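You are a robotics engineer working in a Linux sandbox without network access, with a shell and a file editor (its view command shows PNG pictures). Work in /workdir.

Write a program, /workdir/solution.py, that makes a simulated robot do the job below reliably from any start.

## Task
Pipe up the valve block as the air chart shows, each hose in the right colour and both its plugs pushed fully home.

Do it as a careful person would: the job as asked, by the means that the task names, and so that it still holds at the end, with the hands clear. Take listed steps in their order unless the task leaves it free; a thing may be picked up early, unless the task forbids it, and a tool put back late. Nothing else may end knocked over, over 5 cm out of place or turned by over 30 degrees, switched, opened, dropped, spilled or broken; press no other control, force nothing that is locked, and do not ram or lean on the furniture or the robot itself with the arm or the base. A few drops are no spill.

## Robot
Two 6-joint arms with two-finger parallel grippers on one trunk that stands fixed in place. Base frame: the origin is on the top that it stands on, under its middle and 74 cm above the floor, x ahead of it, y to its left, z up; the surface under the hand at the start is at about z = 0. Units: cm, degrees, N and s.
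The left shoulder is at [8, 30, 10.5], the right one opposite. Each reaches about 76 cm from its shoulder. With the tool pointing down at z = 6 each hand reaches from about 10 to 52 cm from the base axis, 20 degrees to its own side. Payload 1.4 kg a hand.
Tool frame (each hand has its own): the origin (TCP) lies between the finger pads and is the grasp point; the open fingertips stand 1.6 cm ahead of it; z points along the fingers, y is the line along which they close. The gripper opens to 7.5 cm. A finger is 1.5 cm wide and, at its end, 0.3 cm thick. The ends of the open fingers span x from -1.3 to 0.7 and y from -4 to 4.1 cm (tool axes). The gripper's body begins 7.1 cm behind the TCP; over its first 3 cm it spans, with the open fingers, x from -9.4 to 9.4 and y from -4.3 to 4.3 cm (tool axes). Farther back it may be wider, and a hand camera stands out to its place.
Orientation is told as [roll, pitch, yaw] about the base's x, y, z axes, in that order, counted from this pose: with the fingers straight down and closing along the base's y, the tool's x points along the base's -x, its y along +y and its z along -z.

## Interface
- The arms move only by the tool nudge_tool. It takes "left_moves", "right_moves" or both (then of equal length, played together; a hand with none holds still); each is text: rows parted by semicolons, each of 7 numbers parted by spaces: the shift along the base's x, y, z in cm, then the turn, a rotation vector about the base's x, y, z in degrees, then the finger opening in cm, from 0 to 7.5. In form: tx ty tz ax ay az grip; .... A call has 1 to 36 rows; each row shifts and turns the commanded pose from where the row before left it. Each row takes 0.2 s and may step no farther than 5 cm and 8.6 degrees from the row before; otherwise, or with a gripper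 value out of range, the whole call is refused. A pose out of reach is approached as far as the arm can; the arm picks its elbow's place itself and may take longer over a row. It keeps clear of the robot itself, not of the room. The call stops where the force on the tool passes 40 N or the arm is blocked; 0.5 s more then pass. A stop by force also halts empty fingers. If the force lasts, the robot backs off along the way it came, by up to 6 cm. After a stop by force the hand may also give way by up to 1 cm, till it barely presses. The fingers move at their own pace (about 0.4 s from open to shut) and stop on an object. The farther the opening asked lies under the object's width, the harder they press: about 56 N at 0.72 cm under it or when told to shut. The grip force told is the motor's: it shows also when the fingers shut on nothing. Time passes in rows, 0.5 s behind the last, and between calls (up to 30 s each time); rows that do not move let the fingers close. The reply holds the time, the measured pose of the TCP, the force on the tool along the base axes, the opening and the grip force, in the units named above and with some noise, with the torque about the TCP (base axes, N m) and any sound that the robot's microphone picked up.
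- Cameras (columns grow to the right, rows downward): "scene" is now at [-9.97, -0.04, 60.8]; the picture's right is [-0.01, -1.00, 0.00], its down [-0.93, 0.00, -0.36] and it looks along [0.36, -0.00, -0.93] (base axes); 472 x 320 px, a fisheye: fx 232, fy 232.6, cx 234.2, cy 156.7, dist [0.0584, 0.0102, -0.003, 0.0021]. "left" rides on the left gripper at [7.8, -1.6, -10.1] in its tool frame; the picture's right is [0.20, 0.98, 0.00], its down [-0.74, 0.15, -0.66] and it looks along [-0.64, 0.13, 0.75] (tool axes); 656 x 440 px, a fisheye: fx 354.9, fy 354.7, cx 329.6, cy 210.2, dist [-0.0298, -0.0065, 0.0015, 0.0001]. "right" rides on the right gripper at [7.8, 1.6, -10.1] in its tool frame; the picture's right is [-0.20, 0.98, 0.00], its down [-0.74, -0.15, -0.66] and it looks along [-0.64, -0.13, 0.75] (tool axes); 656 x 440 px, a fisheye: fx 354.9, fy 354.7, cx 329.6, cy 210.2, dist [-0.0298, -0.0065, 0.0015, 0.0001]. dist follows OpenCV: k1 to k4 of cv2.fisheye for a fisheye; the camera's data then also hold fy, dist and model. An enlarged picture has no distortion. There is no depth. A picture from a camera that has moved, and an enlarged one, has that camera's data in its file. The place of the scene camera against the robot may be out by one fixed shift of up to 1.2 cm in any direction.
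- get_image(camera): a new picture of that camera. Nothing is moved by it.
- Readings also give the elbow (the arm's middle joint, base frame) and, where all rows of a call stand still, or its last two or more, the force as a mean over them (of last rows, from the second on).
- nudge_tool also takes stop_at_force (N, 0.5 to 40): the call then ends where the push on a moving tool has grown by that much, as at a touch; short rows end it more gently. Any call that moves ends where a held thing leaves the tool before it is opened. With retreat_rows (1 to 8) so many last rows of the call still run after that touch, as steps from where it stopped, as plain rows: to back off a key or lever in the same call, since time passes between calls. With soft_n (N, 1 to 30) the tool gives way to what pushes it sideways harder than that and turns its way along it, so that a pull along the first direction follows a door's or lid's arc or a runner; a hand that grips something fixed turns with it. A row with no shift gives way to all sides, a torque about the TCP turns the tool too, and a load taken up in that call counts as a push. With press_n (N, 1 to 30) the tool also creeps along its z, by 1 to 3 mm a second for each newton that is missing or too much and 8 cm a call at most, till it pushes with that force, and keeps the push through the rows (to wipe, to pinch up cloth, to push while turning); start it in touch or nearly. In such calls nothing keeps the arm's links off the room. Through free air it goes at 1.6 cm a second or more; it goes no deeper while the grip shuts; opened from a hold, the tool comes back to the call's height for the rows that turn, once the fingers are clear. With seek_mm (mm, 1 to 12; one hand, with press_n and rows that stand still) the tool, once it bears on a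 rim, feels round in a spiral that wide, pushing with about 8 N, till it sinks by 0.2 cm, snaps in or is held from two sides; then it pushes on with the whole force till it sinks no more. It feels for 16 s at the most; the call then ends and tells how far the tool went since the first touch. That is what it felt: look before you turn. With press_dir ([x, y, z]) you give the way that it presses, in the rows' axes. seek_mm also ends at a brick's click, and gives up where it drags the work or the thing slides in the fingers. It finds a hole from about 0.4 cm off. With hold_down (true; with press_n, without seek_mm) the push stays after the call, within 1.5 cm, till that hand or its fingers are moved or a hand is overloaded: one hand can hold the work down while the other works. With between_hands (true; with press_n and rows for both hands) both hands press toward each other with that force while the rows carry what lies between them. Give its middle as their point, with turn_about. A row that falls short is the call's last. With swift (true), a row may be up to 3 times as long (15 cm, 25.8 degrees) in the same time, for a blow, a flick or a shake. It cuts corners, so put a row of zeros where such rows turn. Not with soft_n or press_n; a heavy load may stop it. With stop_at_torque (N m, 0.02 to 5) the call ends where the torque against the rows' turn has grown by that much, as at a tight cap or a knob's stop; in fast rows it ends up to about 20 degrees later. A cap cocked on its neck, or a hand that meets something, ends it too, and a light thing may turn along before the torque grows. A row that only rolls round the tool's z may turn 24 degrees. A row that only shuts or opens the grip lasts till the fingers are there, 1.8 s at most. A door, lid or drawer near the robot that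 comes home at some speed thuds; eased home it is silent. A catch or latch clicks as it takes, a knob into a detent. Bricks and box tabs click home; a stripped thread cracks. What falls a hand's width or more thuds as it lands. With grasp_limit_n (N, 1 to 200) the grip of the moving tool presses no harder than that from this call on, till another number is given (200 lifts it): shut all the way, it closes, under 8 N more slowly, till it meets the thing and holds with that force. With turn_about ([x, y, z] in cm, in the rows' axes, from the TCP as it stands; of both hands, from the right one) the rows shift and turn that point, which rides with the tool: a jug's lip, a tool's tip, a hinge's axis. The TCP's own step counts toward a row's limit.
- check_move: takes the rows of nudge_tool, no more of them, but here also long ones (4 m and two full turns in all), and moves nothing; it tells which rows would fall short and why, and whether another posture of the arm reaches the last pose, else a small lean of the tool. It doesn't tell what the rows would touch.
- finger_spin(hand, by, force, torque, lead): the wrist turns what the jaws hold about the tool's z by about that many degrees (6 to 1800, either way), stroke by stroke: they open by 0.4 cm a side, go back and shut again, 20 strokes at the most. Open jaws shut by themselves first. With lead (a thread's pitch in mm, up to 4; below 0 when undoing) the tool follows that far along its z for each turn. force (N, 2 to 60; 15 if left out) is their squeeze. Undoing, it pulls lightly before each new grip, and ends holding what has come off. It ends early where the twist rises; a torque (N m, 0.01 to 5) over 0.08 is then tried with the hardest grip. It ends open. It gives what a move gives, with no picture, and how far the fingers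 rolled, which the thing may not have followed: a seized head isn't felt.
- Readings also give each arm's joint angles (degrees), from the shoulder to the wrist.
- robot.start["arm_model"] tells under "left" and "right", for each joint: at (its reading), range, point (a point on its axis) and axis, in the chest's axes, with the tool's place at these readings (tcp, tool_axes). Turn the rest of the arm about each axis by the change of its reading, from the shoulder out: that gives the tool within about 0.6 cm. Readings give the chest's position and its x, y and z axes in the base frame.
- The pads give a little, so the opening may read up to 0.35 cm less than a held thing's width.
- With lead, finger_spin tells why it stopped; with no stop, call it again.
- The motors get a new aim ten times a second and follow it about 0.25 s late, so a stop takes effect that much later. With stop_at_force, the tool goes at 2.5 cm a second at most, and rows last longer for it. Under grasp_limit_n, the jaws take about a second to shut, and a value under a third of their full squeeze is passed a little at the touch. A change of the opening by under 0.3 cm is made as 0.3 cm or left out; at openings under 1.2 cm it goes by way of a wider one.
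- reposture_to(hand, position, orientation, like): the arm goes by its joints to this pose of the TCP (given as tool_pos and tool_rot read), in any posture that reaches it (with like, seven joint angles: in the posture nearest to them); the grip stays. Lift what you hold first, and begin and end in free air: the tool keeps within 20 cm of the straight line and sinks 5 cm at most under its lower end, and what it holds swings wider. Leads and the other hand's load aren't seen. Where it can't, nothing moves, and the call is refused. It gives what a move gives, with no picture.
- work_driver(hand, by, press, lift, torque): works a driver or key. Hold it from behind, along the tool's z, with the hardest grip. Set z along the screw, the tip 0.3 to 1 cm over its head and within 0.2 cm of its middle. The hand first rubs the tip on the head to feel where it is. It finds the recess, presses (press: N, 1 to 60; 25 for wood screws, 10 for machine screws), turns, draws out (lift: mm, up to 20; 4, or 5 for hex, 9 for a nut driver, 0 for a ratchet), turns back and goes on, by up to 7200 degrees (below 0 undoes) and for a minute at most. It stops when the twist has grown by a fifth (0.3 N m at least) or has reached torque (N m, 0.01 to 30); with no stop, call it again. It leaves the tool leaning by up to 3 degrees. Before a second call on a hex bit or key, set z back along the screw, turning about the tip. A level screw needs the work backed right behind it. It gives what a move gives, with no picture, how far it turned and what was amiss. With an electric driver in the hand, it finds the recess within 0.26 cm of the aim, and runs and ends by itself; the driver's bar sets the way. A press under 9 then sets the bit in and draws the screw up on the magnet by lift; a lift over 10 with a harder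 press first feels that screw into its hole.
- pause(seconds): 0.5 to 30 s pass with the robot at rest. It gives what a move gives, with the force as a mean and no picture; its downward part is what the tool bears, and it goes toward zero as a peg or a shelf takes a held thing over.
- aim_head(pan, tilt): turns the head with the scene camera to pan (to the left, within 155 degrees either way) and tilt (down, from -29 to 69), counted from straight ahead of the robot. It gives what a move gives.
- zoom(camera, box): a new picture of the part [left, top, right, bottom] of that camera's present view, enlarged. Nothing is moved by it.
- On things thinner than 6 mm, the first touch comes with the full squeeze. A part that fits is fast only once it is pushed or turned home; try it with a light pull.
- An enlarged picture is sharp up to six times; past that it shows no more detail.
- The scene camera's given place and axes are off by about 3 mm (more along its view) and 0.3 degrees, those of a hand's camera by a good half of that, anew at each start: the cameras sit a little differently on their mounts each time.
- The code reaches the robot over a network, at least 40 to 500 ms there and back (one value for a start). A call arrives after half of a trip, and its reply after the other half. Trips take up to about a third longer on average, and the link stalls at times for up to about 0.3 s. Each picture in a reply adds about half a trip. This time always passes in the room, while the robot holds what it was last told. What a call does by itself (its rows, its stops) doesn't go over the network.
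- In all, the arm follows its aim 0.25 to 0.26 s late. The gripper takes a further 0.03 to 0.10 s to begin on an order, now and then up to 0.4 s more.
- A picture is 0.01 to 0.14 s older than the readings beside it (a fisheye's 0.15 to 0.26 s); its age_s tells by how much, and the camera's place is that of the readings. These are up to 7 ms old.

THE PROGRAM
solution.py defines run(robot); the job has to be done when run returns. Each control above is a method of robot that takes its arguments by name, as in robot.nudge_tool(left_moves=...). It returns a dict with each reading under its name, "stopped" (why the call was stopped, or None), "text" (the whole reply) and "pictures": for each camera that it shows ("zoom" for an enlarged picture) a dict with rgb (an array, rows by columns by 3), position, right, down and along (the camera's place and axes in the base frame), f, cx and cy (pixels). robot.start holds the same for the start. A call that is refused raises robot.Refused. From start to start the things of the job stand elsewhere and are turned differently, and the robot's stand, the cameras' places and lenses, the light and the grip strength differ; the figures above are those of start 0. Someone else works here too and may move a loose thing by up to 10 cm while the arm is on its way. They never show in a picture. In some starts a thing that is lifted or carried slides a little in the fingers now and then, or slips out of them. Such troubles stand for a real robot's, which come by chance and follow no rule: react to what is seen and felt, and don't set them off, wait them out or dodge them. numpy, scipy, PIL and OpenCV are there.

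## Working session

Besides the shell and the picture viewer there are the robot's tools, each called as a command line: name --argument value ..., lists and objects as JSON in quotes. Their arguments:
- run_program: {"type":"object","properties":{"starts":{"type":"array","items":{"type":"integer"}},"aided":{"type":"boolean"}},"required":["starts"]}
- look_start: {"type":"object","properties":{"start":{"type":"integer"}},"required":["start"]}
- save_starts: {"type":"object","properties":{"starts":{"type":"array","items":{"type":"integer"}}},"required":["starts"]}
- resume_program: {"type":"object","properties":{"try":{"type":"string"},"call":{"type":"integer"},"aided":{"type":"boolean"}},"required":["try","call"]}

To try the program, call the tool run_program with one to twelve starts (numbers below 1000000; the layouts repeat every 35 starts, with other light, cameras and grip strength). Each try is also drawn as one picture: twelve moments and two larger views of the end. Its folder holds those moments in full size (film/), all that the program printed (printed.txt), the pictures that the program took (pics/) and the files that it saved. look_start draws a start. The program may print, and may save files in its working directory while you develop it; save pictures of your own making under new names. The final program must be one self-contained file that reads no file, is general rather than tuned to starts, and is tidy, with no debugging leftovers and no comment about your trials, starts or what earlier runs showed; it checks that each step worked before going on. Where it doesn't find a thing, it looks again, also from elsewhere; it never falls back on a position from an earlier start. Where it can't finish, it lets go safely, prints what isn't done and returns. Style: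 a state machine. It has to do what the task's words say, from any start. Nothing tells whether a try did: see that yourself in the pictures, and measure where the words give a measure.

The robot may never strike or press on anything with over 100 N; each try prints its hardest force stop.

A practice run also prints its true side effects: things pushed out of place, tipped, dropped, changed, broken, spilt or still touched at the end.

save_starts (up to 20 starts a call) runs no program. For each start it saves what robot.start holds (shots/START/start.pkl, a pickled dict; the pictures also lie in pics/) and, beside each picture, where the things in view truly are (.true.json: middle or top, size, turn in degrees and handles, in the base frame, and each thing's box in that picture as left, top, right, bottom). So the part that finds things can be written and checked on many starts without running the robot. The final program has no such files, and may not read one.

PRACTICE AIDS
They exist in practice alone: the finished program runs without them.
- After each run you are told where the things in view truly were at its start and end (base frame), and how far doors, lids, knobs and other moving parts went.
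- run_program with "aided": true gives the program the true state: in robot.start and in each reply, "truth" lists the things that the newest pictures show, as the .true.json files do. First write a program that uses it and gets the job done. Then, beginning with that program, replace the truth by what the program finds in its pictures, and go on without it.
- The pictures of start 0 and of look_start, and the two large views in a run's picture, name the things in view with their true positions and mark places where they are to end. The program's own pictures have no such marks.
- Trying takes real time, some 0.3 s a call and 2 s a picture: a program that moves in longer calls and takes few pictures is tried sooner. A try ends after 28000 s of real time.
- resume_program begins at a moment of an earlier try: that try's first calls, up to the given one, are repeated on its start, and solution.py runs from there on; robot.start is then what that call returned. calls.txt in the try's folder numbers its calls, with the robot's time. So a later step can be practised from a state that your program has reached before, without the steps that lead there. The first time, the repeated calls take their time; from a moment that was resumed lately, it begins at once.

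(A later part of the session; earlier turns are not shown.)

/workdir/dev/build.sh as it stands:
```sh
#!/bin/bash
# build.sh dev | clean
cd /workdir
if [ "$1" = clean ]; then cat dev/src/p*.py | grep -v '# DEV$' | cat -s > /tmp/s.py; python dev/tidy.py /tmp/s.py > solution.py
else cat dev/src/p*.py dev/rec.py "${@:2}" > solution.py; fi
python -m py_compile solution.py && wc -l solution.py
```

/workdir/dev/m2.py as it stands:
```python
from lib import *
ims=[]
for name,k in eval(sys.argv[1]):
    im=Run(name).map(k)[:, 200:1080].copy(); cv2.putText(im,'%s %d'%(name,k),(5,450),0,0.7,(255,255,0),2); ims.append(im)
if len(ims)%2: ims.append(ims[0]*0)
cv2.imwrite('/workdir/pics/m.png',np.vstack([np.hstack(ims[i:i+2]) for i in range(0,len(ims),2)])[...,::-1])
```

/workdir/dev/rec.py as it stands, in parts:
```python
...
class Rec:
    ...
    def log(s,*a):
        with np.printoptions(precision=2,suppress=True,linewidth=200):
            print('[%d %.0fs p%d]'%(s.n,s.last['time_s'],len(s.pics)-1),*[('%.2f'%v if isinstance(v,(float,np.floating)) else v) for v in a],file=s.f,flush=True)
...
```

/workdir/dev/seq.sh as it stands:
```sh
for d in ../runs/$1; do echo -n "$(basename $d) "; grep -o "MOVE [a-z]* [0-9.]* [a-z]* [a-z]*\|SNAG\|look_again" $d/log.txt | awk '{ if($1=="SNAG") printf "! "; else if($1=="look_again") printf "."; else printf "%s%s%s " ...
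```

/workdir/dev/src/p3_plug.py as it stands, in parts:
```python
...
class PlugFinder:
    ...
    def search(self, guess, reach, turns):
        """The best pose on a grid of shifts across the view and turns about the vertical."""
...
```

```bash
cd /workdir/dev; python - <<'E'
import re,glob,numpy as np
rows=[]
for d in sorted(glob.glob('/workdir/runs/01[6-9]_*')):
    for l in open(d+'/log.txt'):
        m=re.search(r'port (\d) (\S+) bore (\S+) collar (\S+) (\S+)',l)
        if m: rows.append((d[-11:],int(m[1]),m[2],float(m[3]),float(m[4]),m[5]))
b=np.array([r[3] for r in rows]); print(np.histogram(b,np.arange(-0.2,1.01,.05)))
print([r for r in rows if 0.42<r[3]<0.87])
E
```

```text
(array([   0,    0,    0,    0,    0,   68,  927, 2342, 1816,  463,   84,
          5,    0,    0,    0,    1,    0,    0,    0,    0,    0,    8,
        428,    0]), array([-2.00000000e-01, -1.50000000e-01, -1.00000000e-01, -5.00000000e-02,
       -5.55111512e-17,  5.00000000e-02,  1.00000000e-01,  1.50000000e-01,
        2.00000000e-01,  2.50000000e-01,  3.00000000e-01,  3.50000000e-01,
        4.00000000e-01,  4.50000000e-01,  5.00000000e-01,  5.50000000e-01,
        6.00000000e-01,  6.50000000e-01,  7.00000000e-01,  7.50000000e-01,
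        8.00000000e-01,  8.50000000e-01,  9.00000000e-01,  9.50000000e-01,
        1.00000000e+00]))
[('019_start46', 0, '1.08', 0.56, 0.63, '1.49')]
```

```bash
cd /workdir; ls runs | grep -E '^01[4-9]' | sed 's/.*start//' | awk '{c[$1%35]=c[$1%35]" "$1} END{for(k=0;k<20;k++) print k":"c[k]}'; cd dev; rm -rf src_020; cp -r src src_020; ./build.sh dev; df -h /workdir | tail -1
```

```text
0: 0 35
1: 1 1 1
2: 2
3: 3 3 38 38 38 73
4: 4 4
5: 5 5
6: 6 6 41 76 76
7: 7 7
8: 8 8
9: 9 9
10: 10 10
11: 11 11 46 46 81 46 81
12: 12 47 47 82 47
13: 13 48
14: 14 49 49 84
15: 15
16: 16 51 51 86
17: 17 52
18: 18 18 18 88
19: 19
1972 solution.py
/dev/vda        252G   11G   71G  13% /
```

run_program --starts '[86,46,105,107,109,110,112,113,114,115,120,124]' --aided true

```text
start 86: the program ran to its end; ended at 1098 s after 618 calls; force stops 0; side effects: none; picture: runs/020_start86/film.png
truly, at the start (base frame, cm): blue air hose middle [33.7, 23.3, 0.3]; blue hose plug middle [33.1, 42.3, 0.7], turned -179.0 degrees; blue hose plug middle [34.4, 4.3, 0.7], turned 3.0 degrees; blue air hose middle [21.3, 25.3, 0.3]; blue hose plug middle [26.0, 6.8, 0.7], turned 15.0 degrees; orange air hose middle [31.8, -23.1, 0.3]; orange hose plug middle [31.5, -4.0, 0.7], turned 180.0 degrees; orange hose plug middle [32.1, -42.1, 0.7], turned 1.0 degrees; orange air hose middle [16.9, -17.4, 0.3]; orange hose plug middle [15.4, 1.6, 0.7], turned -177.0 degrees; orange hose plug middle [18.4, -36.4, 0.7], turned 5.0 degrees; white air hose middle [19.8, 5.5, 0.3]; white hose plug middle [17.8, 29.9, 0.7], turned 5.0 degrees; white hose plug middle [21.9, -19.0, 0.7], turned 5.0 degrees; blue stock tote middle [32.0, 60.0, 3.8], turned -90.0 degrees; blue stock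 tote middle [62.0, 60.0, 3.8], turned -90.0 degrees
truly, at the end (base frame, cm): blue air hose middle [26.9, 13.5, 3.1]; blue hose plug middle [36.8, 18.0, 4.5], turned 89.0 degrees; blue hose plug middle [36.8, 8.0, 4.5], turned -93.0 degrees; blue air hose middle [28.0, 14.5, 3.0]; blue hose plug middle [36.8, 25.0, 4.5], turned -90.0 degrees; blue hose plug middle [36.8, 4.0, 4.5], turned -89.0 degrees; orange air hose middle [27.7, -13.5, 3.0]; orange hose plug middle [36.8, -4.0, 4.5], turned 90.0 degrees; orange hose plug middle [36.8, -23.0, 4.5], turned 91.0 degrees; orange air hose middle [26.8, -12.8, 3.0]; orange hose plug middle [36.8, -8.0, 4.5], turned 88.0 degrees; orange hose plug middle [36.8, -18.0, 4.5], turned -90.0 degrees; white air hose middle [27.6, -16.7, 2.2]; white hose plug middle [36.8, 0.0, 4.5], turned 89.0 degrees; white hose plug middle [36.8, -33.5, 4.5], turned 92.0 degrees
All hoses are fitted.

start 46: the program ran to its end; ended at 961 s after 576 calls; force stops 0; side effects: none; picture: runs/020_start46/film.png
truly, at the start (base frame, cm): blue air hose middle [30.9, 27.6, 0.3]; blue hose plug middle [32.9, 46.6, 0.7], turned 173.0 degrees; blue hose plug middle [28.9, 8.7, 0.7], turned -5.0 degrees; blue air hose middle [14.1, 16.8, 0.3]; blue hose plug middle [11.2, -2.0, 0.7], turned -11.0 degrees; orange air hose middle [31.7, -18.9, 0.3]; orange hose plug middle [31.2, 0.1, 0.7], turned -180.0 degrees; orange hose plug middle [32.2, -37.9, 0.7], turned 2.0 degrees; orange air hose middle [16.2, -12.7, 0.5]; orange hose plug middle [22.1, 5.2, 0.7], turned 156.0 degrees; white air hose middle [18.1, -11.5, 0.3]; white hose plug middle [16.2, 12.9, 0.7], turned 5.0 degrees; white hose plug middle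 [20.1, -36.0, 0.7], turned 5.0 degrees; blue stock tote middle [32.0, 60.0, 3.8], turned -90.0 degrees; blue stock tote middle [62.0, 60.0, 3.8], turned -90.0 degrees; blue stock tote middle [32.0, -60.0, 3.8], turned -90.0 degrees
truly, at the end (base frame, cm): blue air hose middle [26.9, 13.1, 2.7]; blue hose plug middle [36.8, 18.0, 4.5], turned -90.0 degrees; blue hose plug middle [36.8, 8.0, 4.5], turned -92.0 degrees; blue air hose middle [28.0, 14.4, 3.4]; blue hose plug middle [36.8, 25.0, 4.5], turned -90.0 degrees; blue hose plug middle [36.8, 4.0, 4.5], turned -90.0 degrees; orange air hose middle [27.7, -13.5, 3.0]; orange hose plug middle [36.8, -23.0, 4.5], turned 92.0 degrees; orange air hose middle [26.9, -12.9, 3.0]; orange hose plug middle [36.8, -18.0, 4.5], turned 91.0 degrees; white air hose middle [27.5, -16.7, 2.2]; white hose plug middle [36.8, -33.5, 4.5], turned -91.0 degrees
All hoses are fitted.

start 105: the program ran to its end; ended at 1899 s after 982 calls; force stops 0; side effects: none; picture: runs/020_start105/film.png
truly, at the start (base frame, cm): blue air hose middle [31.1, 28.4, 0.3]; blue hose plug middle [31.7, 47.4, 0.7], turned 177.0 degrees; blue hose plug middle [30.4, 9.3, 0.7], turned -2.0 degrees; blue air hose middle [17.5, 23.7, 0.3]; blue hose plug middle [23.6, 41.8, 0.7], turned 160.0 degrees; blue hose plug middle [11.3, 5.7, 0.7], turned -18.0 degrees; orange air hose middle [27.7, -7.7, 0.4]; orange hose plug middle [24.5, 11.0, 1.1], turned -179.0 degrees; orange hose plug middle [32.1, -26.3, 0.6], turned 13.0 degrees; orange air hose middle [19.4, -8.3, 0.4]; orange hose plug middle [15.9, 10.4, 0.6], turned -173.0 degrees; orange hose plug middle [24.5, -26.7, 0.6], turned 15.0 degrees; white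 air hose middle [23.0, 4.7, 0.5]; white hose plug middle [27.7, 28.8, 0.7], turned 169.0 degrees; white hose plug middle [15.2, -18.3, 0.7], turned -61.0 degrees; blue stock tote middle [32.0, -55.0, 3.8], turned -90.0 degrees
truly, at the end (base frame, cm): blue air hose middle [27.6, 15.9, 2.2]; blue hose plug middle [36.8, 23.0, 4.5], turned -89.0 degrees; blue hose plug middle [36.8, 13.0, 4.5], turned 90.0 degrees; blue air hose middle [28.6, 17.8, 3.7]; blue hose plug middle [36.8, 30.0, 4.5], turned 87.0 degrees; blue hose plug middle [36.8, 9.0, 4.5], turned 92.0 degrees; orange air hose middle [32.3, -4.5, 2.0]; orange hose plug middle [36.8, -3.0, 4.5], turned 90.0 degrees; orange hose plug middle [36.8, -13.0, 4.5], turned 90.0 degrees; orange air hose middle [27.7, -8.7, 3.1]; orange hose plug middle [36.8, 1.0, 4.5], turned 89.0 degrees; orange hose plug middle [36.8, -18.0, 4.5], turned 91.0 degrees; white air hose middle [29.8, 8.3, 2.7]; white hose plug middle [36.8, 5.0, 4.5], turned 90.0 degrees; white hose plug middle [31.7, -3.9, 0.8], turned 150.0 degrees
Stopping, as too many moves have failed. Not done: white hose.

start 107: the program ran to its end; ended at 1242 s after 610 calls; force stops 0; side effects: none; picture: runs/020_start107/film.png
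truly, at the start (base frame, cm): blue air hose middle [31.1, 22.2, 0.3]; blue hose plug middle [31.9, 41.2, 0.7], turned 176.0 degrees; blue hose plug middle [30.3, 3.1, 0.7], turned -2.0 degrees; blue air hose middle [26.0, 26.5, 0.3]; blue hose plug middle [28.1, 45.5, 0.7], turned 172.0 degrees; blue hose plug middle [24.0, 7.6, 0.7], turned -6.0 degrees; orange air hose middle [31.7, -26.8, 0.3]; orange hose plug middle [31.7, -7.7, 0.7], turned 179.0 degrees; orange hose plug middle [31.8, -45.8, 0.7], turned 1.0 degrees; orange air hose middle [21.2, -24.3, 0.3]; orange hose plug middle [18.4, -5.5, 0.7], turned -173.0 degrees; orange hose plug middle [24.0, -43.2, 0.7], turned 9.0 degrees; white air hose middle [16.6, 6.5, 0.3]; white hose plug middle [14.7, 31.0, 0.7], turned 5.0 degrees; white hose plug middle [18.6, -18.0, 0.7], turned 5.0 degrees; blue stock tote middle [32.0, 60.0, 3.8], turned -90.0 degrees
truly, at the end (base frame, cm): blue air hose middle [29.4, 16.0, 2.5]; blue hose plug middle [36.8, 25.0, 4.5], turned -89.0 degrees; blue hose plug middle [36.8, 4.0, 4.5], turned -110.0 degrees; blue air hose middle [27.8, 11.0, 2.8]; blue hose plug middle [36.8, 8.0, 4.5], turned 90.0 degrees; blue hose plug middle [36.8, 18.0, 4.5], turned 91.0 degrees; orange air hose middle [27.8, -13.5, 2.9]; orange hose plug middle [36.8, -4.0, 4.5], turned 90.0 degrees; orange hose plug middle [36.8, -23.0, 4.5], turned 91.0 degrees; orange air hose middle [26.8, -13.0, 3.1]; orange hose plug middle [36.8, -8.0, 4.5], turned -90.0 degrees; orange hose plug middle [36.8, -18.0, 4.5], turned 91.0 degrees; white air hose middle [27.5, -16.8, 2.2]; white hose plug middle [36.9, -33.5, 4.5], turned -90.0 degrees
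All hoses are fitted.

start 109: the program ran to its end; ended at 985 s after 563 calls; force stops 0; side effects: none; picture: runs/020_start109/film.png
truly, at the start (base frame, cm): blue air hose middle [33.2, 27.7, 0.3]; blue hose plug middle [33.9, 46.8, 0.7], turned 177.0 degrees; blue hose plug middle [32.5, 8.7, 0.7], turned -1.0 degrees; blue air hose middle [25.4, 26.6, 0.3]; blue hose plug middle [23.0, 45.5, 0.7], turned -174.0 degrees; blue hose plug middle [27.8, 7.7, 0.7], turned 8.0 degrees; orange air hose middle [31.3, -22.6, 0.3]; orange hose plug middle [31.3, -3.5, 0.7], turned 179.0 degrees; orange hose plug middle [31.3, -41.6, 0.7], turned 1.0 degrees; orange air hose middle [20.9, -14.8, 0.4]; orange hose plug middle [16.0, 3.6, 0.7], turned 13.0 degrees; orange hose plug middle [25.3, -33.3, 0.6], turned -167.0 degrees; white air hose middle [16.0, 5.3, 0.5]; white hose plug middle [14.5, 29.2, 0.6], turned 9.0 degrees; white hose plug middle [8.2, -16.7, 0.6], turned 141.0 degrees; blue stock tote middle [32.0, 60.0, 3.8], turned -90.0 degrees
truly, at the end (base frame, cm): blue air hose middle [26.9, 13.6, 2.7]; blue hose plug middle [36.8, 18.0, 4.5], turned -90.0 degrees; blue hose plug middle [36.8, 8.0, 4.5], turned -90.0 degrees; blue air hose middle [28.2, 14.4, 2.7]; blue hose plug middle [36.8, 25.0, 4.5], turned -90.0 degrees; blue hose plug middle [36.8, 4.0, 4.5], turned 91.0 degrees; orange air hose middle [28.0, -13.3, 2.2]; orange hose plug middle [36.8, -4.0, 4.5], turned 89.0 degrees; orange hose plug middle [36.8, -23.0, 4.5], turned 92.0 degrees; orange air hose middle [27.2, -15.0, 2.8]; orange hose plug middle [36.8, -8.0, 4.5], turned -89.0 degrees; orange hose plug middle [36.8, -18.0, 4.5], turned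 -90.0 degrees; white air hose middle [28.5, -17.0, 2.8]; white hose plug middle [36.8, 0.0, 4.5], turned 90.0 degrees; white hose plug middle [36.8, -33.5, 4.5], turned -90.0 degrees
All hoses are fitted.

start 110: the program ran to its end; ended at 1125 s after 595 calls; force stops 0; side effects: none; picture: runs/020_start110/film.png
truly, at the start (base frame, cm): blue air hose middle [32.4, 25.5, 0.3]; blue hose plug middle [33.3, 44.5, 0.7], turned 176.0 degrees; blue hose plug middle [31.5, 6.5, 0.7], turned -2.0 degrees; blue air hose middle [18.8, 13.0, 0.6]; blue hose plug middle [24.8, 31.0, 0.6], turned -17.0 degrees; blue hose plug middle [10.1, -3.8, 0.7], turned 159.0 degrees; orange air hose middle [27.6, -16.9, 0.6]; orange hose plug middle [18.8, -0.3, 0.6], turned 36.0 degrees; orange hose plug middle [31.8, -35.2, 0.6], turned -172.0 degrees; orange air hose middle [14.7, -12.9, 0.4]; orange hose plug middle [13.9, 6.1, 0.6], turned 2.0 degrees; white air hose middle [25.1, -6.1, 0.3]; white hose plug middle [28.5, 18.2, 0.7], turned -7.0 degrees; white hose plug middle [21.7, -30.5, 0.7], turned -8.0 degrees; blue stock tote middle [32.0, 60.0, 3.8], turned -90.0 degrees; blue stock tote middle [62.0, 60.0, 3.8], turned -90.0 degrees
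truly, at the end (base frame, cm): blue air hose middle [31.3, 16.1, 2.5]; blue air hose middle [28.4, 10.0, 3.3]; orange air hose middle [27.7, -13.5, 3.0]; orange hose plug middle [36.8, -23.0, 4.5], turned -90.0 degrees; orange air hose middle [26.8, -12.8, 3.2]; orange hose plug middle [36.8, -18.0, 4.5], turned -90.0 degrees; white air hose middle [27.5, -16.7, 2.1]; white hose plug middle [36.8, -33.5, 4.5], turned -91.0 degrees
All hoses are fitted.

start 112: the program ran to its end; ended at 952 s after 572 calls; force stops 0; side effects: none; picture: runs/020_start112/film.png
truly, at the start (base frame, cm): blue air hose middle [32.1, 29.1, 0.3]; blue hose plug middle [34.3, 48.0, 0.7], turned 172.0 degrees; blue hose plug middle [29.9, 10.2, 0.7], turned -6.0 degrees; blue air hose middle [17.9, 26.5, 0.5]; blue hose plug middle [18.4, 45.6, 0.6], turned 180.0 degrees; blue hose plug middle [18.0, 7.5, 0.7], turned -7.0 degrees; orange air hose middle [25.2, -8.2, 0.3]; orange hose plug middle [22.4, 10.6, 0.7], turned -173.0 degrees; orange hose plug middle [28.1, -27.0, 0.7], turned 9.0 degrees; orange air hose middle [33.5, -12.9, 0.3]; orange hose plug middle [33.4, 6.2, 0.7], turned 179.0 degrees; orange hose plug middle [33.6, -31.9, 0.7], turned 1.0 degrees; white air hose middle [17.0, 4.7, 0.3]; white hose plug middle [21.7, 28.8, 0.7], turned -10.0 degrees; white hose plug middle [12.3, -19.4, 0.7], turned -11.0 degrees; blue stock tote middle [32.0, -55.0, 3.8], turned -90.0 degrees
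truly, at the end (base frame, cm): blue air hose middle [27.0, 18.0, 2.6]; blue hose plug middle [36.8, 23.0, 4.5], turned -77.0 degrees; blue hose plug middle [36.8, 13.0, 4.5], turned 91.0 degrees; blue air hose middle [28.0, 19.5, 3.4]; blue hose plug middle [36.8, 30.0, 4.5], turned 90.0 degrees; blue hose plug middle [36.8, 9.0, 4.5], turned 90.0 degrees; orange air hose middle [26.8, -7.9, 3.0]; orange hose plug middle [36.8, -3.0, 4.5], turned -88.0 degrees; orange hose plug middle [36.8, -13.0, 4.5], turned -90.0 degrees; orange air hose middle [27.7, -8.4, 3.0]; orange hose plug middle [36.8, 1.0, 4.5], turned 90.0 degrees; orange hose plug middle [36.8, -18.0, 4.5], turned 87.0 degrees; white air hose middle [27.5, -11.8, 2.2]; white hose plug middle [36.8, 5.0, 4.5], turned -87.0 degrees; white hose plug middle [36.8, -28.5, 4.5], turned -90.0 degrees
All hoses are fitted.

start 113: the program ran to its end; ended at 1348 s after 600 calls; force stops 0; side effects: none; picture: runs/020_start113/film.png
truly, at the start (base frame, cm): blue air hose middle [30.9, 28.2, 0.3]; blue hose plug middle [27.8, 47.0, 0.7], turned -172.0 degrees; blue hose plug middle [34.1, 9.4, 0.7], turned 10.0 degrees; blue air hose middle [15.6, 27.5, 0.5]; blue hose plug middle [13.8, 46.5, 0.6], turned -174.0 degrees; blue hose plug middle [18.1, 8.6, 0.7], turned 0.0 degrees; orange air hose middle [27.6, -1.2, 0.3]; orange hose plug middle [24.6, 17.6, 0.7], turned -172.0 degrees; orange hose plug middle [30.6, -20.0, 0.7], turned 10.0 degrees; orange air hose middle [13.9, 5.2, 0.3]; orange hose plug middle [15.1, 24.3, 0.7], turned -1.0 degrees; orange hose plug middle [12.8, -13.8, 0.7], turned 0.0 degrees; white air hose middle [17.4, 19.7, 0.3]; white hose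 plug middle [20.7, 44.1, 0.7], turned -7.0 degrees; white hose plug middle [14.2, -4.6, 0.7], turned -7.0 degrees; blue stock tote middle [32.0, -45.0, 3.8], turned -90.0 degrees
truly, at the end (base frame, cm): blue air hose middle [27.1, 28.9, 2.4]; blue hose plug middle [36.8, 33.0, 4.5], turned 75.0 degrees; blue hose plug middle [36.8, 23.0, 4.5], turned -92.0 degrees; blue air hose middle [29.2, 30.7, 3.6]; blue hose plug middle [36.9, 40.0, 4.5], turned -90.0 degrees; blue hose plug middle [36.8, 19.0, 4.5], turned 89.0 degrees; orange air hose middle [26.9, 1.5, 2.7]; orange hose plug middle [36.8, -3.0, 4.5], turned -90.0 degrees; orange air hose middle [27.6, 1.5, 3.3]; orange hose plug middle [36.8, -8.0, 4.5], turned -90.0 degrees; white air hose middle [27.3, -1.7, 2.2]; white hose plug middle [36.8, 15.0, 4.5], turned 85.0 degrees; white hose plug middle [36.8, -18.5, 4.5], turned -91.0 degrees
All hoses are fitted.

start 114: the program ran to its end; ended at 1148 s after 626 calls; force stops 0; side effects: none; picture: runs/020_start114/film.png
truly, at the start (base frame, cm): blue air hose middle [33.5, 22.2, 0.4]; blue hose plug middle [32.6, 41.2, 0.6], turned -177.0 degrees; blue hose plug middle [34.8, 3.2, 0.7], turned 4.0 degrees; blue air hose middle [20.7, 30.9, 0.3]; blue hose plug middle [25.7, 49.2, 0.7], turned -19.0 degrees; blue hose plug middle [16.8, 12.3, 0.7], turned 165.0 degrees; orange air hose middle [32.0, -20.9, 0.4]; orange hose plug middle [30.5, -1.9, 1.2], turned 173.0 degrees; orange hose plug middle [34.6, -39.7, 0.6], turned 7.0 degrees; orange air hose middle [28.5, -10.4, 0.5]; orange hose plug middle [33.2, 7.9, 0.9], turned -26.0 degrees; orange hose plug middle [26.9, -29.3, 0.6], turned 178.0 degrees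; white air hose middle [28.1, 10.5, 0.3]; white hose plug middle [23.3, 34.6, 0.7], turned 10.0 degrees; white hose plug middle [33.2, -13.5, 0.7], turned 10.0 degrees; blue stock tote middle [32.0, -55.0, 3.8], turned -90.0 degrees
truly, at the end (base frame, cm): blue air hose middle [28.0, 19.5, 3.4]; blue hose plug middle [36.8, 30.0, 4.5], turned 90.0 degrees; blue hose plug middle [36.8, 9.0, 4.5], turned -88.0 degrees; blue air hose middle [26.9, 17.9, 2.7]; blue hose plug middle [36.8, 23.0, 4.5], turned -90.0 degrees; blue hose plug middle [36.8, 13.0, 4.5], turned -92.0 degrees; orange air hose middle [27.6, -9.3, 2.5]; orange hose plug middle [36.8, -3.0, 4.5], turned 89.0 degrees; orange hose plug middle [36.8, -13.0, 4.5], turned 91.0 degrees; orange air hose middle [27.6, -8.6, 3.2]; orange hose plug middle [36.8, 1.0, 4.5], turned -90.0 degrees; orange hose plug middle [36.8, -18.0, 4.5], turned -91.0 degrees; white air hose middle [27.1, -11.5, 2.2]; white hose plug middle [36.8, 5.0, 4.5], turned -88.0 degrees; white hose plug middle [36.8, -28.5, 4.5], turned -92.0 degrees
All hoses are fitted.

start 115: the program ran to its end; ended at 894 s after 530 calls; force stops 0; side effects: none; picture: runs/020_start115/film.png
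truly, at the start (base frame, cm): blue air hose middle [32.2, 39.0, 0.3]; blue hose plug middle [31.5, 58.0, 0.7], turned -179.0 degrees; blue hose plug middle [33.0, 20.0, 0.7], turned 3.0 degrees; blue air hose middle [21.0, 35.7, 0.3]; blue hose plug middle [18.4, 54.5, 0.7], turned -173.0 degrees; blue hose plug middle [23.8, 16.8, 0.7], turned 9.0 degrees; orange air hose middle [30.4, -16.6, 0.3]; orange hose plug middle [31.8, 2.4, 0.7], turned 174.0 degrees; orange hose plug middle [29.0, -35.6, 0.7], turned -4.0 degrees; orange air hose middle [25.6, -13.7, 0.3]; orange hose plug middle [27.7, 5.3, 0.7], turned 173.0 degrees; orange hose plug middle [23.6, -32.6, 0.7], turned -6.0 degrees; white air hose middle [18.0, 9.1, 0.3]; white hose plug middle [17.7, 33.6, 0.7], turned 1.0 degrees; white hose plug middle [18.4, -15.5, 0.7], turned 1.0 degrees; blue stock tote middle [32.0, -50.0, 3.8], turned -90.0 degrees
truly, at the end (base frame, cm): blue air hose middle [26.8, 23.3, 3.1]; blue hose plug middle [36.8, 28.0, 4.5], turned 86.0 degrees; blue hose plug middle [36.8, 18.0, 4.5], turned -90.0 degrees; blue air hose middle [28.1, 24.4, 3.0]; blue hose plug middle [36.8, 35.0, 4.5], turned -89.0 degrees; blue hose plug middle [36.8, 14.0, 4.5], turned -99.0 degrees; orange air hose middle [27.0, -2.9, 2.6]; orange hose plug middle [36.8, 2.0, 4.5], turned -90.0 degrees; orange hose plug middle [36.8, -8.0, 4.5], turned -90.0 degrees; orange air hose middle [27.7, -3.7, 3.3]; orange hose plug middle [36.8, 6.0, 4.5], turned -89.0 degrees; orange hose plug middle [36.8, -13.0, 4.5], turned -90.0 degrees; white air hose middle [27.1, -6.5, 3.0]; white hose plug middle [36.8, -23.5, 4.5], turned -91.0 degrees
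All hoses are fitted.

start 120: the program ran to its end; ended at 1178 s after 660 calls; force stops 0; side effects: none; picture: runs/020_start120/film.png
truly, at the start (base frame, cm): blue air hose middle [32.6, 19.5, 0.3]; blue hose plug middle [31.1, 38.5, 0.7], turned -177.0 degrees; blue hose plug middle [34.1, 0.5, 0.7], turned 5.0 degrees; blue air hose middle [17.8, 13.5, 0.3]; blue hose plug middle [23.2, 31.7, 0.7], turned 163.0 degrees; blue hose plug middle [12.5, -4.8, 0.7], turned -16.0 degrees; orange air hose middle [18.3, -12.5, 0.5]; orange hose plug middle [17.3, 6.5, 0.6], turned 1.0 degrees; orange hose plug middle [19.4, -31.6, 0.7], turned -169.0 degrees; orange air hose middle [21.0, -20.4, 0.3]; orange hose plug middle [25.6, -2.0, 0.7], turned 162.0 degrees; orange hose plug middle [16.4, -38.9, 0.7], turned -13.0 degrees; white air hose middle [27.6, 5.3, 0.3]; white hose plug middle [27.4, 29.8, 0.7], turned 1.0 degrees; white hose plug middle [27.8, -19.3, 0.7], turned 1.0 degrees; blue stock tote middle [32.0, 60.0, 3.8], turned -90.0 degrees
truly, at the end (base frame, cm): blue air hose middle [26.8, 13.1, 3.0]; blue air hose middle [28.1, 14.4, 3.0]; orange air hose middle [31.9, -15.4, 2.8]; orange hose plug middle [36.8, -23.0, 4.5], turned -90.0 degrees; orange air hose middle [26.8, -12.8, 3.2]; orange hose plug middle [36.8, -18.0, 4.5], turned 95.0 degrees; white air hose middle [27.7, -16.2, 2.4]; white hose plug middle [36.8, -33.5, 4.5], turned -91.0 degrees
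All hoses are fitted.

start 124: the program ran to its end; ended at 935 s after 573 calls; force stops 0; side effects: none; picture: runs/020_start124/film.png
truly, at the start (base frame, cm): blue air hose middle [18.4, 13.9, 0.3]; blue hose plug middle [21.9, 32.7, 0.7], turned 169.0 degrees; blue hose plug middle [15.1, -4.8, 0.7], turned -10.0 degrees; blue air hose middle [28.9, 22.0, 0.3]; blue hose plug middle [34.8, 40.2, 0.7], turned 161.0 degrees; blue hose plug middle [23.0, 3.9, 0.7], turned -18.0 degrees; orange air hose middle [26.2, -20.0, 0.3]; orange hose plug middle [30.4, -1.4, 0.7], turned 168.0 degrees; orange hose plug middle [22.1, -38.6, 0.7], turned -12.0 degrees; orange air hose middle [19.3, -21.9, 0.4]; orange hose plug middle [28.1, -5.0, 0.6], turned 151.0 degrees; white air hose middle [20.8, -3.8, 0.5]; white hose plug middle [21.8, 20.7, 0.7], turned 172.0 degrees; white hose plug middle [23.2, -28.0, 0.8], turned -148.0 degrees; blue stock tote middle [32.0, 60.0, 3.8], turned -90.0 degrees; blue stock tote middle [62.0, 60.0, 3.8], turned -90.0 degrees
truly, at the end (base frame, cm): blue air hose middle [28.1, 14.4, 3.0]; blue air hose middle [26.8, 13.1, 3.0]; orange air hose middle [27.0, -13.1, 2.5]; orange hose plug middle [36.8, -18.0, 4.5], turned 93.0 degrees; orange air hose middle [27.6, -13.5, 3.3]; orange hose plug middle [36.8, -23.0, 4.5], turned -90.0 degrees; white air hose middle [27.3, -16.6, 3.4]; white hose plug middle [36.9, -33.5, 4.5], turned 89.0 degrees
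All hoses are fitted.
```

```bash
cd /workdir/dev; bash seq.sh '020_*'; grep -c BUG ../runs/020_*/log.txt | grep -v ':0'; grep -E "MOVE|SNAG" ../runs/020_start105/log.txt | cut -c1-250
```

```text
020_start105 Fro Fro Flb Flb Fro Slo Sro Sro Sro Flo Slw Flw Slw ! Slw ! Slw ! Slw ! Slw ! Slw ! Slw ! Flb Flb Srw ! Srw ! Slw ! Plb Slw ..................................
020_start107 Fro Fro Fro Slo ! Slo Fro Flb Slb Flb Slb Flb Flb Srw Frw Frw 
020_start109 Fro Fro Fro Fro Frw Srw ! Frw Flb Slb Flb Flb ! Flb Slb Flb 
020_start110 Fro Fro Frw Frw Flb Slb Flb Flb Slb Slb Flb Fro Slo Fro 
020_start112 Fro Fro Flb Flb Fro Fro Flb Slb Flb Flw Srw Frw 
020_start113 Flb Flb Fro Flo Flw Srw Frw Flo Fro Slb Slb Slb Flb ! Flb Slb Flb 
020_start114 Flb Flb Fro Sro Fro Slb Fro Slo Fro Flb Slb Flb Flw Srw Frw 
020_start115 Flb Flb Flb Slb Flb Fro Sro Flo Fro Fro Srw Frw Frw 
020_start120 Flb Flb Flb Flb Flw Srw Frw Fro Sro Fro Fro Slo Fro 
020_start124 Flb Flb Flb Slb Flb Fro Sro Fro Fro Slo Fro Srw Frw Frw 
020_start46 Flb Flb Fro Fro Fro Slo Fro Flb Srb Flb Frw Frw 
020_start86 Fro Fro Fro Slo Fro Flb Slb Flb Flb Flb Slw Flw Srw Frw 
[14 10s p10] MOVE fit 0.04 right orange [15.53 10.95  0.7 ] 97.50 port 5 (0, 0) grip [15.76  9.18  1.57] [97.5 38.   0. ] goal [29.5   1.6   5.37] laid None
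[62 109s p30] MOVE fit 2.11 right orange [ 22.54 -25.73   0.7 ] -75.00 port 8 (15, 0) grip [ 21.92 -24.08   1.57] [-60.  38.   0.] goal [ 29.48 -17.4    5.37] laid None
[109 201s p50] MOVE fit 0.08 left blue [30.   10.05  0.7 ] -90.00 port 2 (0, 0) grip [30.   11.83  1.57] [-90.  38.   0.] goal [29.51 13.6   5.37] laid None
[153 286s p69] MOVE fit 0.18 left blue [26.61 42.51  0.7 ] 67.50 port 1 (0, 0) grip [25.93 40.87  1.57] [67.5 38.   0. ] goal [29.51 23.6   5.37] laid None
[203 378s p91] MOVE fit 2.11 right orange [ 31.47 -25.95   0.7 ] -82.50 port 7 (15, 14) grip [ 30.88 -24.31   1.54] [-67.5  38.   14. ] goal [ 29.49 -12.4    5.37] laid None
[256 477s p114] MOVE shift 3.34 left orange [27.04 12.86  0.6 ] 69.96 port None (0.0, 0.0) grip [23.35  2.8   1.18] [-105.04    8.      0.  ] goal [20.37  3.31  2.08] laid [18.41 14.46  0.7 ]
[275 530s p121] MOVE shift 6.06 right orange [25.54 15.53  0.7 ] 75.00 port None (0.0, 0.0) grip [22.3   5.12  1.18] [77.96  8.    0.  ] goal [ 23.51 -28.07   2.08] laid [ 27.33 -38.57   0.7 ]
[294 593s p128] MOVE shift 8.82 right orange [ 17.54 -38.13   0.7 ] -75.00 port None (0.0, 0.0) grip [ 21.23 -23.32   1.18] [56.96  8.    0.  ] goal [ 21.67 -22.21   2.08] laid [ 21.65 -39.53   0.7 ]
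[313 642s p135] MOVE shift 12.57 right orange [ 18.14 -37.93   0.7 ] -75.00 port None (0.0, 0.0) grip [ 21.31 -21.92   1.18] [68.96  8.    0.  ] goal [ 23.25 -12.11   2.08] laid [ 20.08 -28.12   0.7 ]
[332 694s p142] MOVE fit 1.01 left orange [ 15.61 -26.91   0.7 ] -67.50 port 6 (0, -14) grip [ 15.12 -25.19   1.54] [-67.5  38.  -14. ] goal [29.49 -2.4   5.37] laid None
[412 833s p177] MOVE shift 6.80 left white [29.06 29.33  0.7 ] 105.00 port None (0.0, 0.0) grip [29.94 18.67  1.2 ] [-85.5   8.   21. ] goal [25.42 26.11  2.1 ] laid [27.   37.33  0.7 ]
[431 891s p184] MOVE fit 0.00 left white [27.2  37.15  0.7 ] 90.00 port 4 (0, 0) grip [27.2  35.37  1.57] [90. 38.  0.] goal [29.5   5.6   5.37] laid None
[476 986s p203] MOVE shift 22.01 left white [ 29.79 -10.91   0.7 ] -112.50 port None (0.0, 0.0) grip [33.13 -1.61  1.2 ] [-99.   8.  21.] goal [ 22.66 -11.53   2.1 ] laid [ 28.32 -26.37   0.7 ]
[484 1014s p204] SNAG the fingers have missed the hose 
[493 1028s p210] MOVE shift 31.19 left white [32.39 -9.91  0.7 ] -112.50 port None (0.0, 0.0) grip [31.17 14.4   1.02] [-31.5  36.    0. ] goal [30.87 20.4   1.92] laid [32.09 -3.92  0.7 ]
[496 1044s p211] SNAG the hose is not where it was 
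[505 1056s p217] MOVE shift 26.08 left white [32.39 -9.91  0.7 ] -112.50 port None (0.0, 0.0) grip [31.09  9.38  1.02] [-46.5  36.    0. ] goal [24.16 16.59  1.92] laid [25.46 -2.7   0.7 ]
[508 1073s p218] SNAG the hose is not where it was 
[517 1086s p224] MOVE shift 28.66 left white [32.39 -9.91  0.7 ] -112.50 port None (0.0, 0.0) grip [28.61 11.99  1.02] [-46.5  36.    0. ] goal [27.59 17.91  1.92] laid [31.37 -4.    0.7 ]
[520 1102s p225] SNAG the hose is not where it was 
[529 1115s p231] MOVE shift 29.98 left white [32.39 -9.91  0.7 ] -112.50 port None (0.0, 0.0) grip [31.09  9.39  1.02] [-46.5  36.    0. ] goal [24.16 16.6   1.92] laid [25.46 -2.7   0.7 ]
[532 1132s p232] SNAG the hose is not where it was 
[541 1144s p238] MOVE shift 33.16 left white [32.39 -9.91  0.7 ] -112.50 port None (0.0, 0.0) grip [28.61 11.99  1.02] [-46.5  36.    0. ] goal [27.59 17.91  1.92] laid [31.37 -4.    0.7 ]
[544 1160s p239] SNAG the hose is not where it was 
[553 1172s p245] MOVE shift 34.73 left white [32.39 -9.91  0.7 ] -112.50 port None (0.0, 0.0) grip [31.09  9.38  1.02] [-46.5  36.    0. ] goal [24.16 16.59  1.92] laid [25.46 -2.7   0.7 ]
[556 1189s p246] SNAG the hose is not where it was 
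[565 1202s p252] MOVE fit 0.04 left blue [10.99  6.49  0.7 ] -112.50 port 3 (0, 0) grip [11.67  8.13  1.57] [-112.5   38.    -0. ] goal [29.5   9.6   5.37] laid None
[618 1301s p275] MOVE fit 0.25 left blue [19.8  38.15  0.7 ] 90.00 port 0 (0, 0) grip [19.8  36.37  1.57] [90. 38.  0.] goal [29.52 30.6   5.37] laid None
[671 1394s p299] MOVE shift 30.32 right white [32.12 -9.68  0.7 ] -120.00 port None (0.0, 0.0) grip [33.84 11.55  1.2 ] [111.   8. -21.] goal [20.5  -5.56  2.1 ] laid [ 29.68 -30.13   0.7 ]
[679 1422s p300] SNAG the fingers have missed the hose 
[688 1437s p306] MOVE shift 35.26 right white [32.66 -9.93  0.7 ] -105.00 port None (0.0, 0.0) grip [28.55 11.44  1.2 ] [135.   8. -21.] goal [27.42 17.34  2.1 ] laid [31.52 -4.04  0.7 ]
[697 1469s p307] SNAG stopped in row 5 (right hand): the force on the tool changed by as much as was asked; the commanded pose now lies on the row's line, as far along as the tool got 
[708 1489s p313] MOVE shift 42.37 left white [32.39 -9.31  0.7 ] -112.50 port None (0.0, 0.0) grip [28.49 15.41  1.02] [-30.  36.   0.] goal [19.88  3.91  1.92] laid [ 22.62 -27.61   0.7 ]
[716 1514s p314] SNAG the fingers have missed the hose 
[725 1526s p320] MOVE push 0.00 left blue [36.32  9.6   4.5 ] -0.04 port 3 (0.0, 0.0) grip [34.54  9.6   5.37] [-0.04 38.    0.  ] goal None laid None
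[759 1591s p334] MOVE shift 39.39 left white [32.59 -8.71  0.7 ] -112.50 port None (0.0, 0.0) grip [28.31 15.79  1.02] [-25.5  36.    0. ] goal [20.55 -0.66  1.92] laid [ 20.53 -31.7    0.7 ]
```

View /workdir/runs/020_start105/film.png

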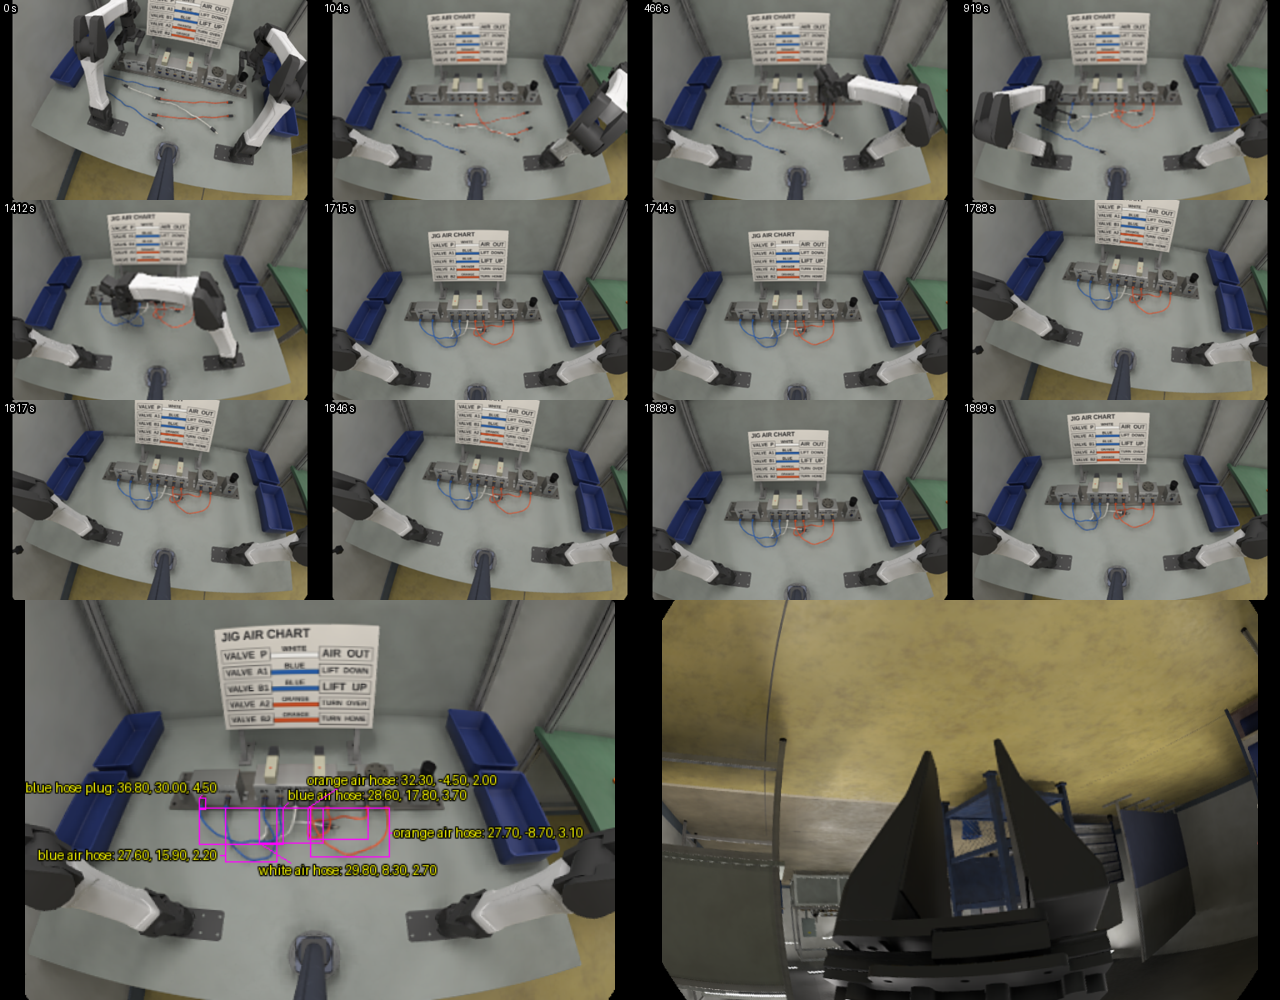

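```bash
cd /workdir/dev; python m2.py "[('020_start105',k) for k in (0,4,5,6,7,8,9,10)]"; cp ../pics/m.png ../pics/m_a.png; python m2.py "[('020_start105',k) for k in (11,12,13,19,21,24,25,26)]"
```

```text
(no output)
```

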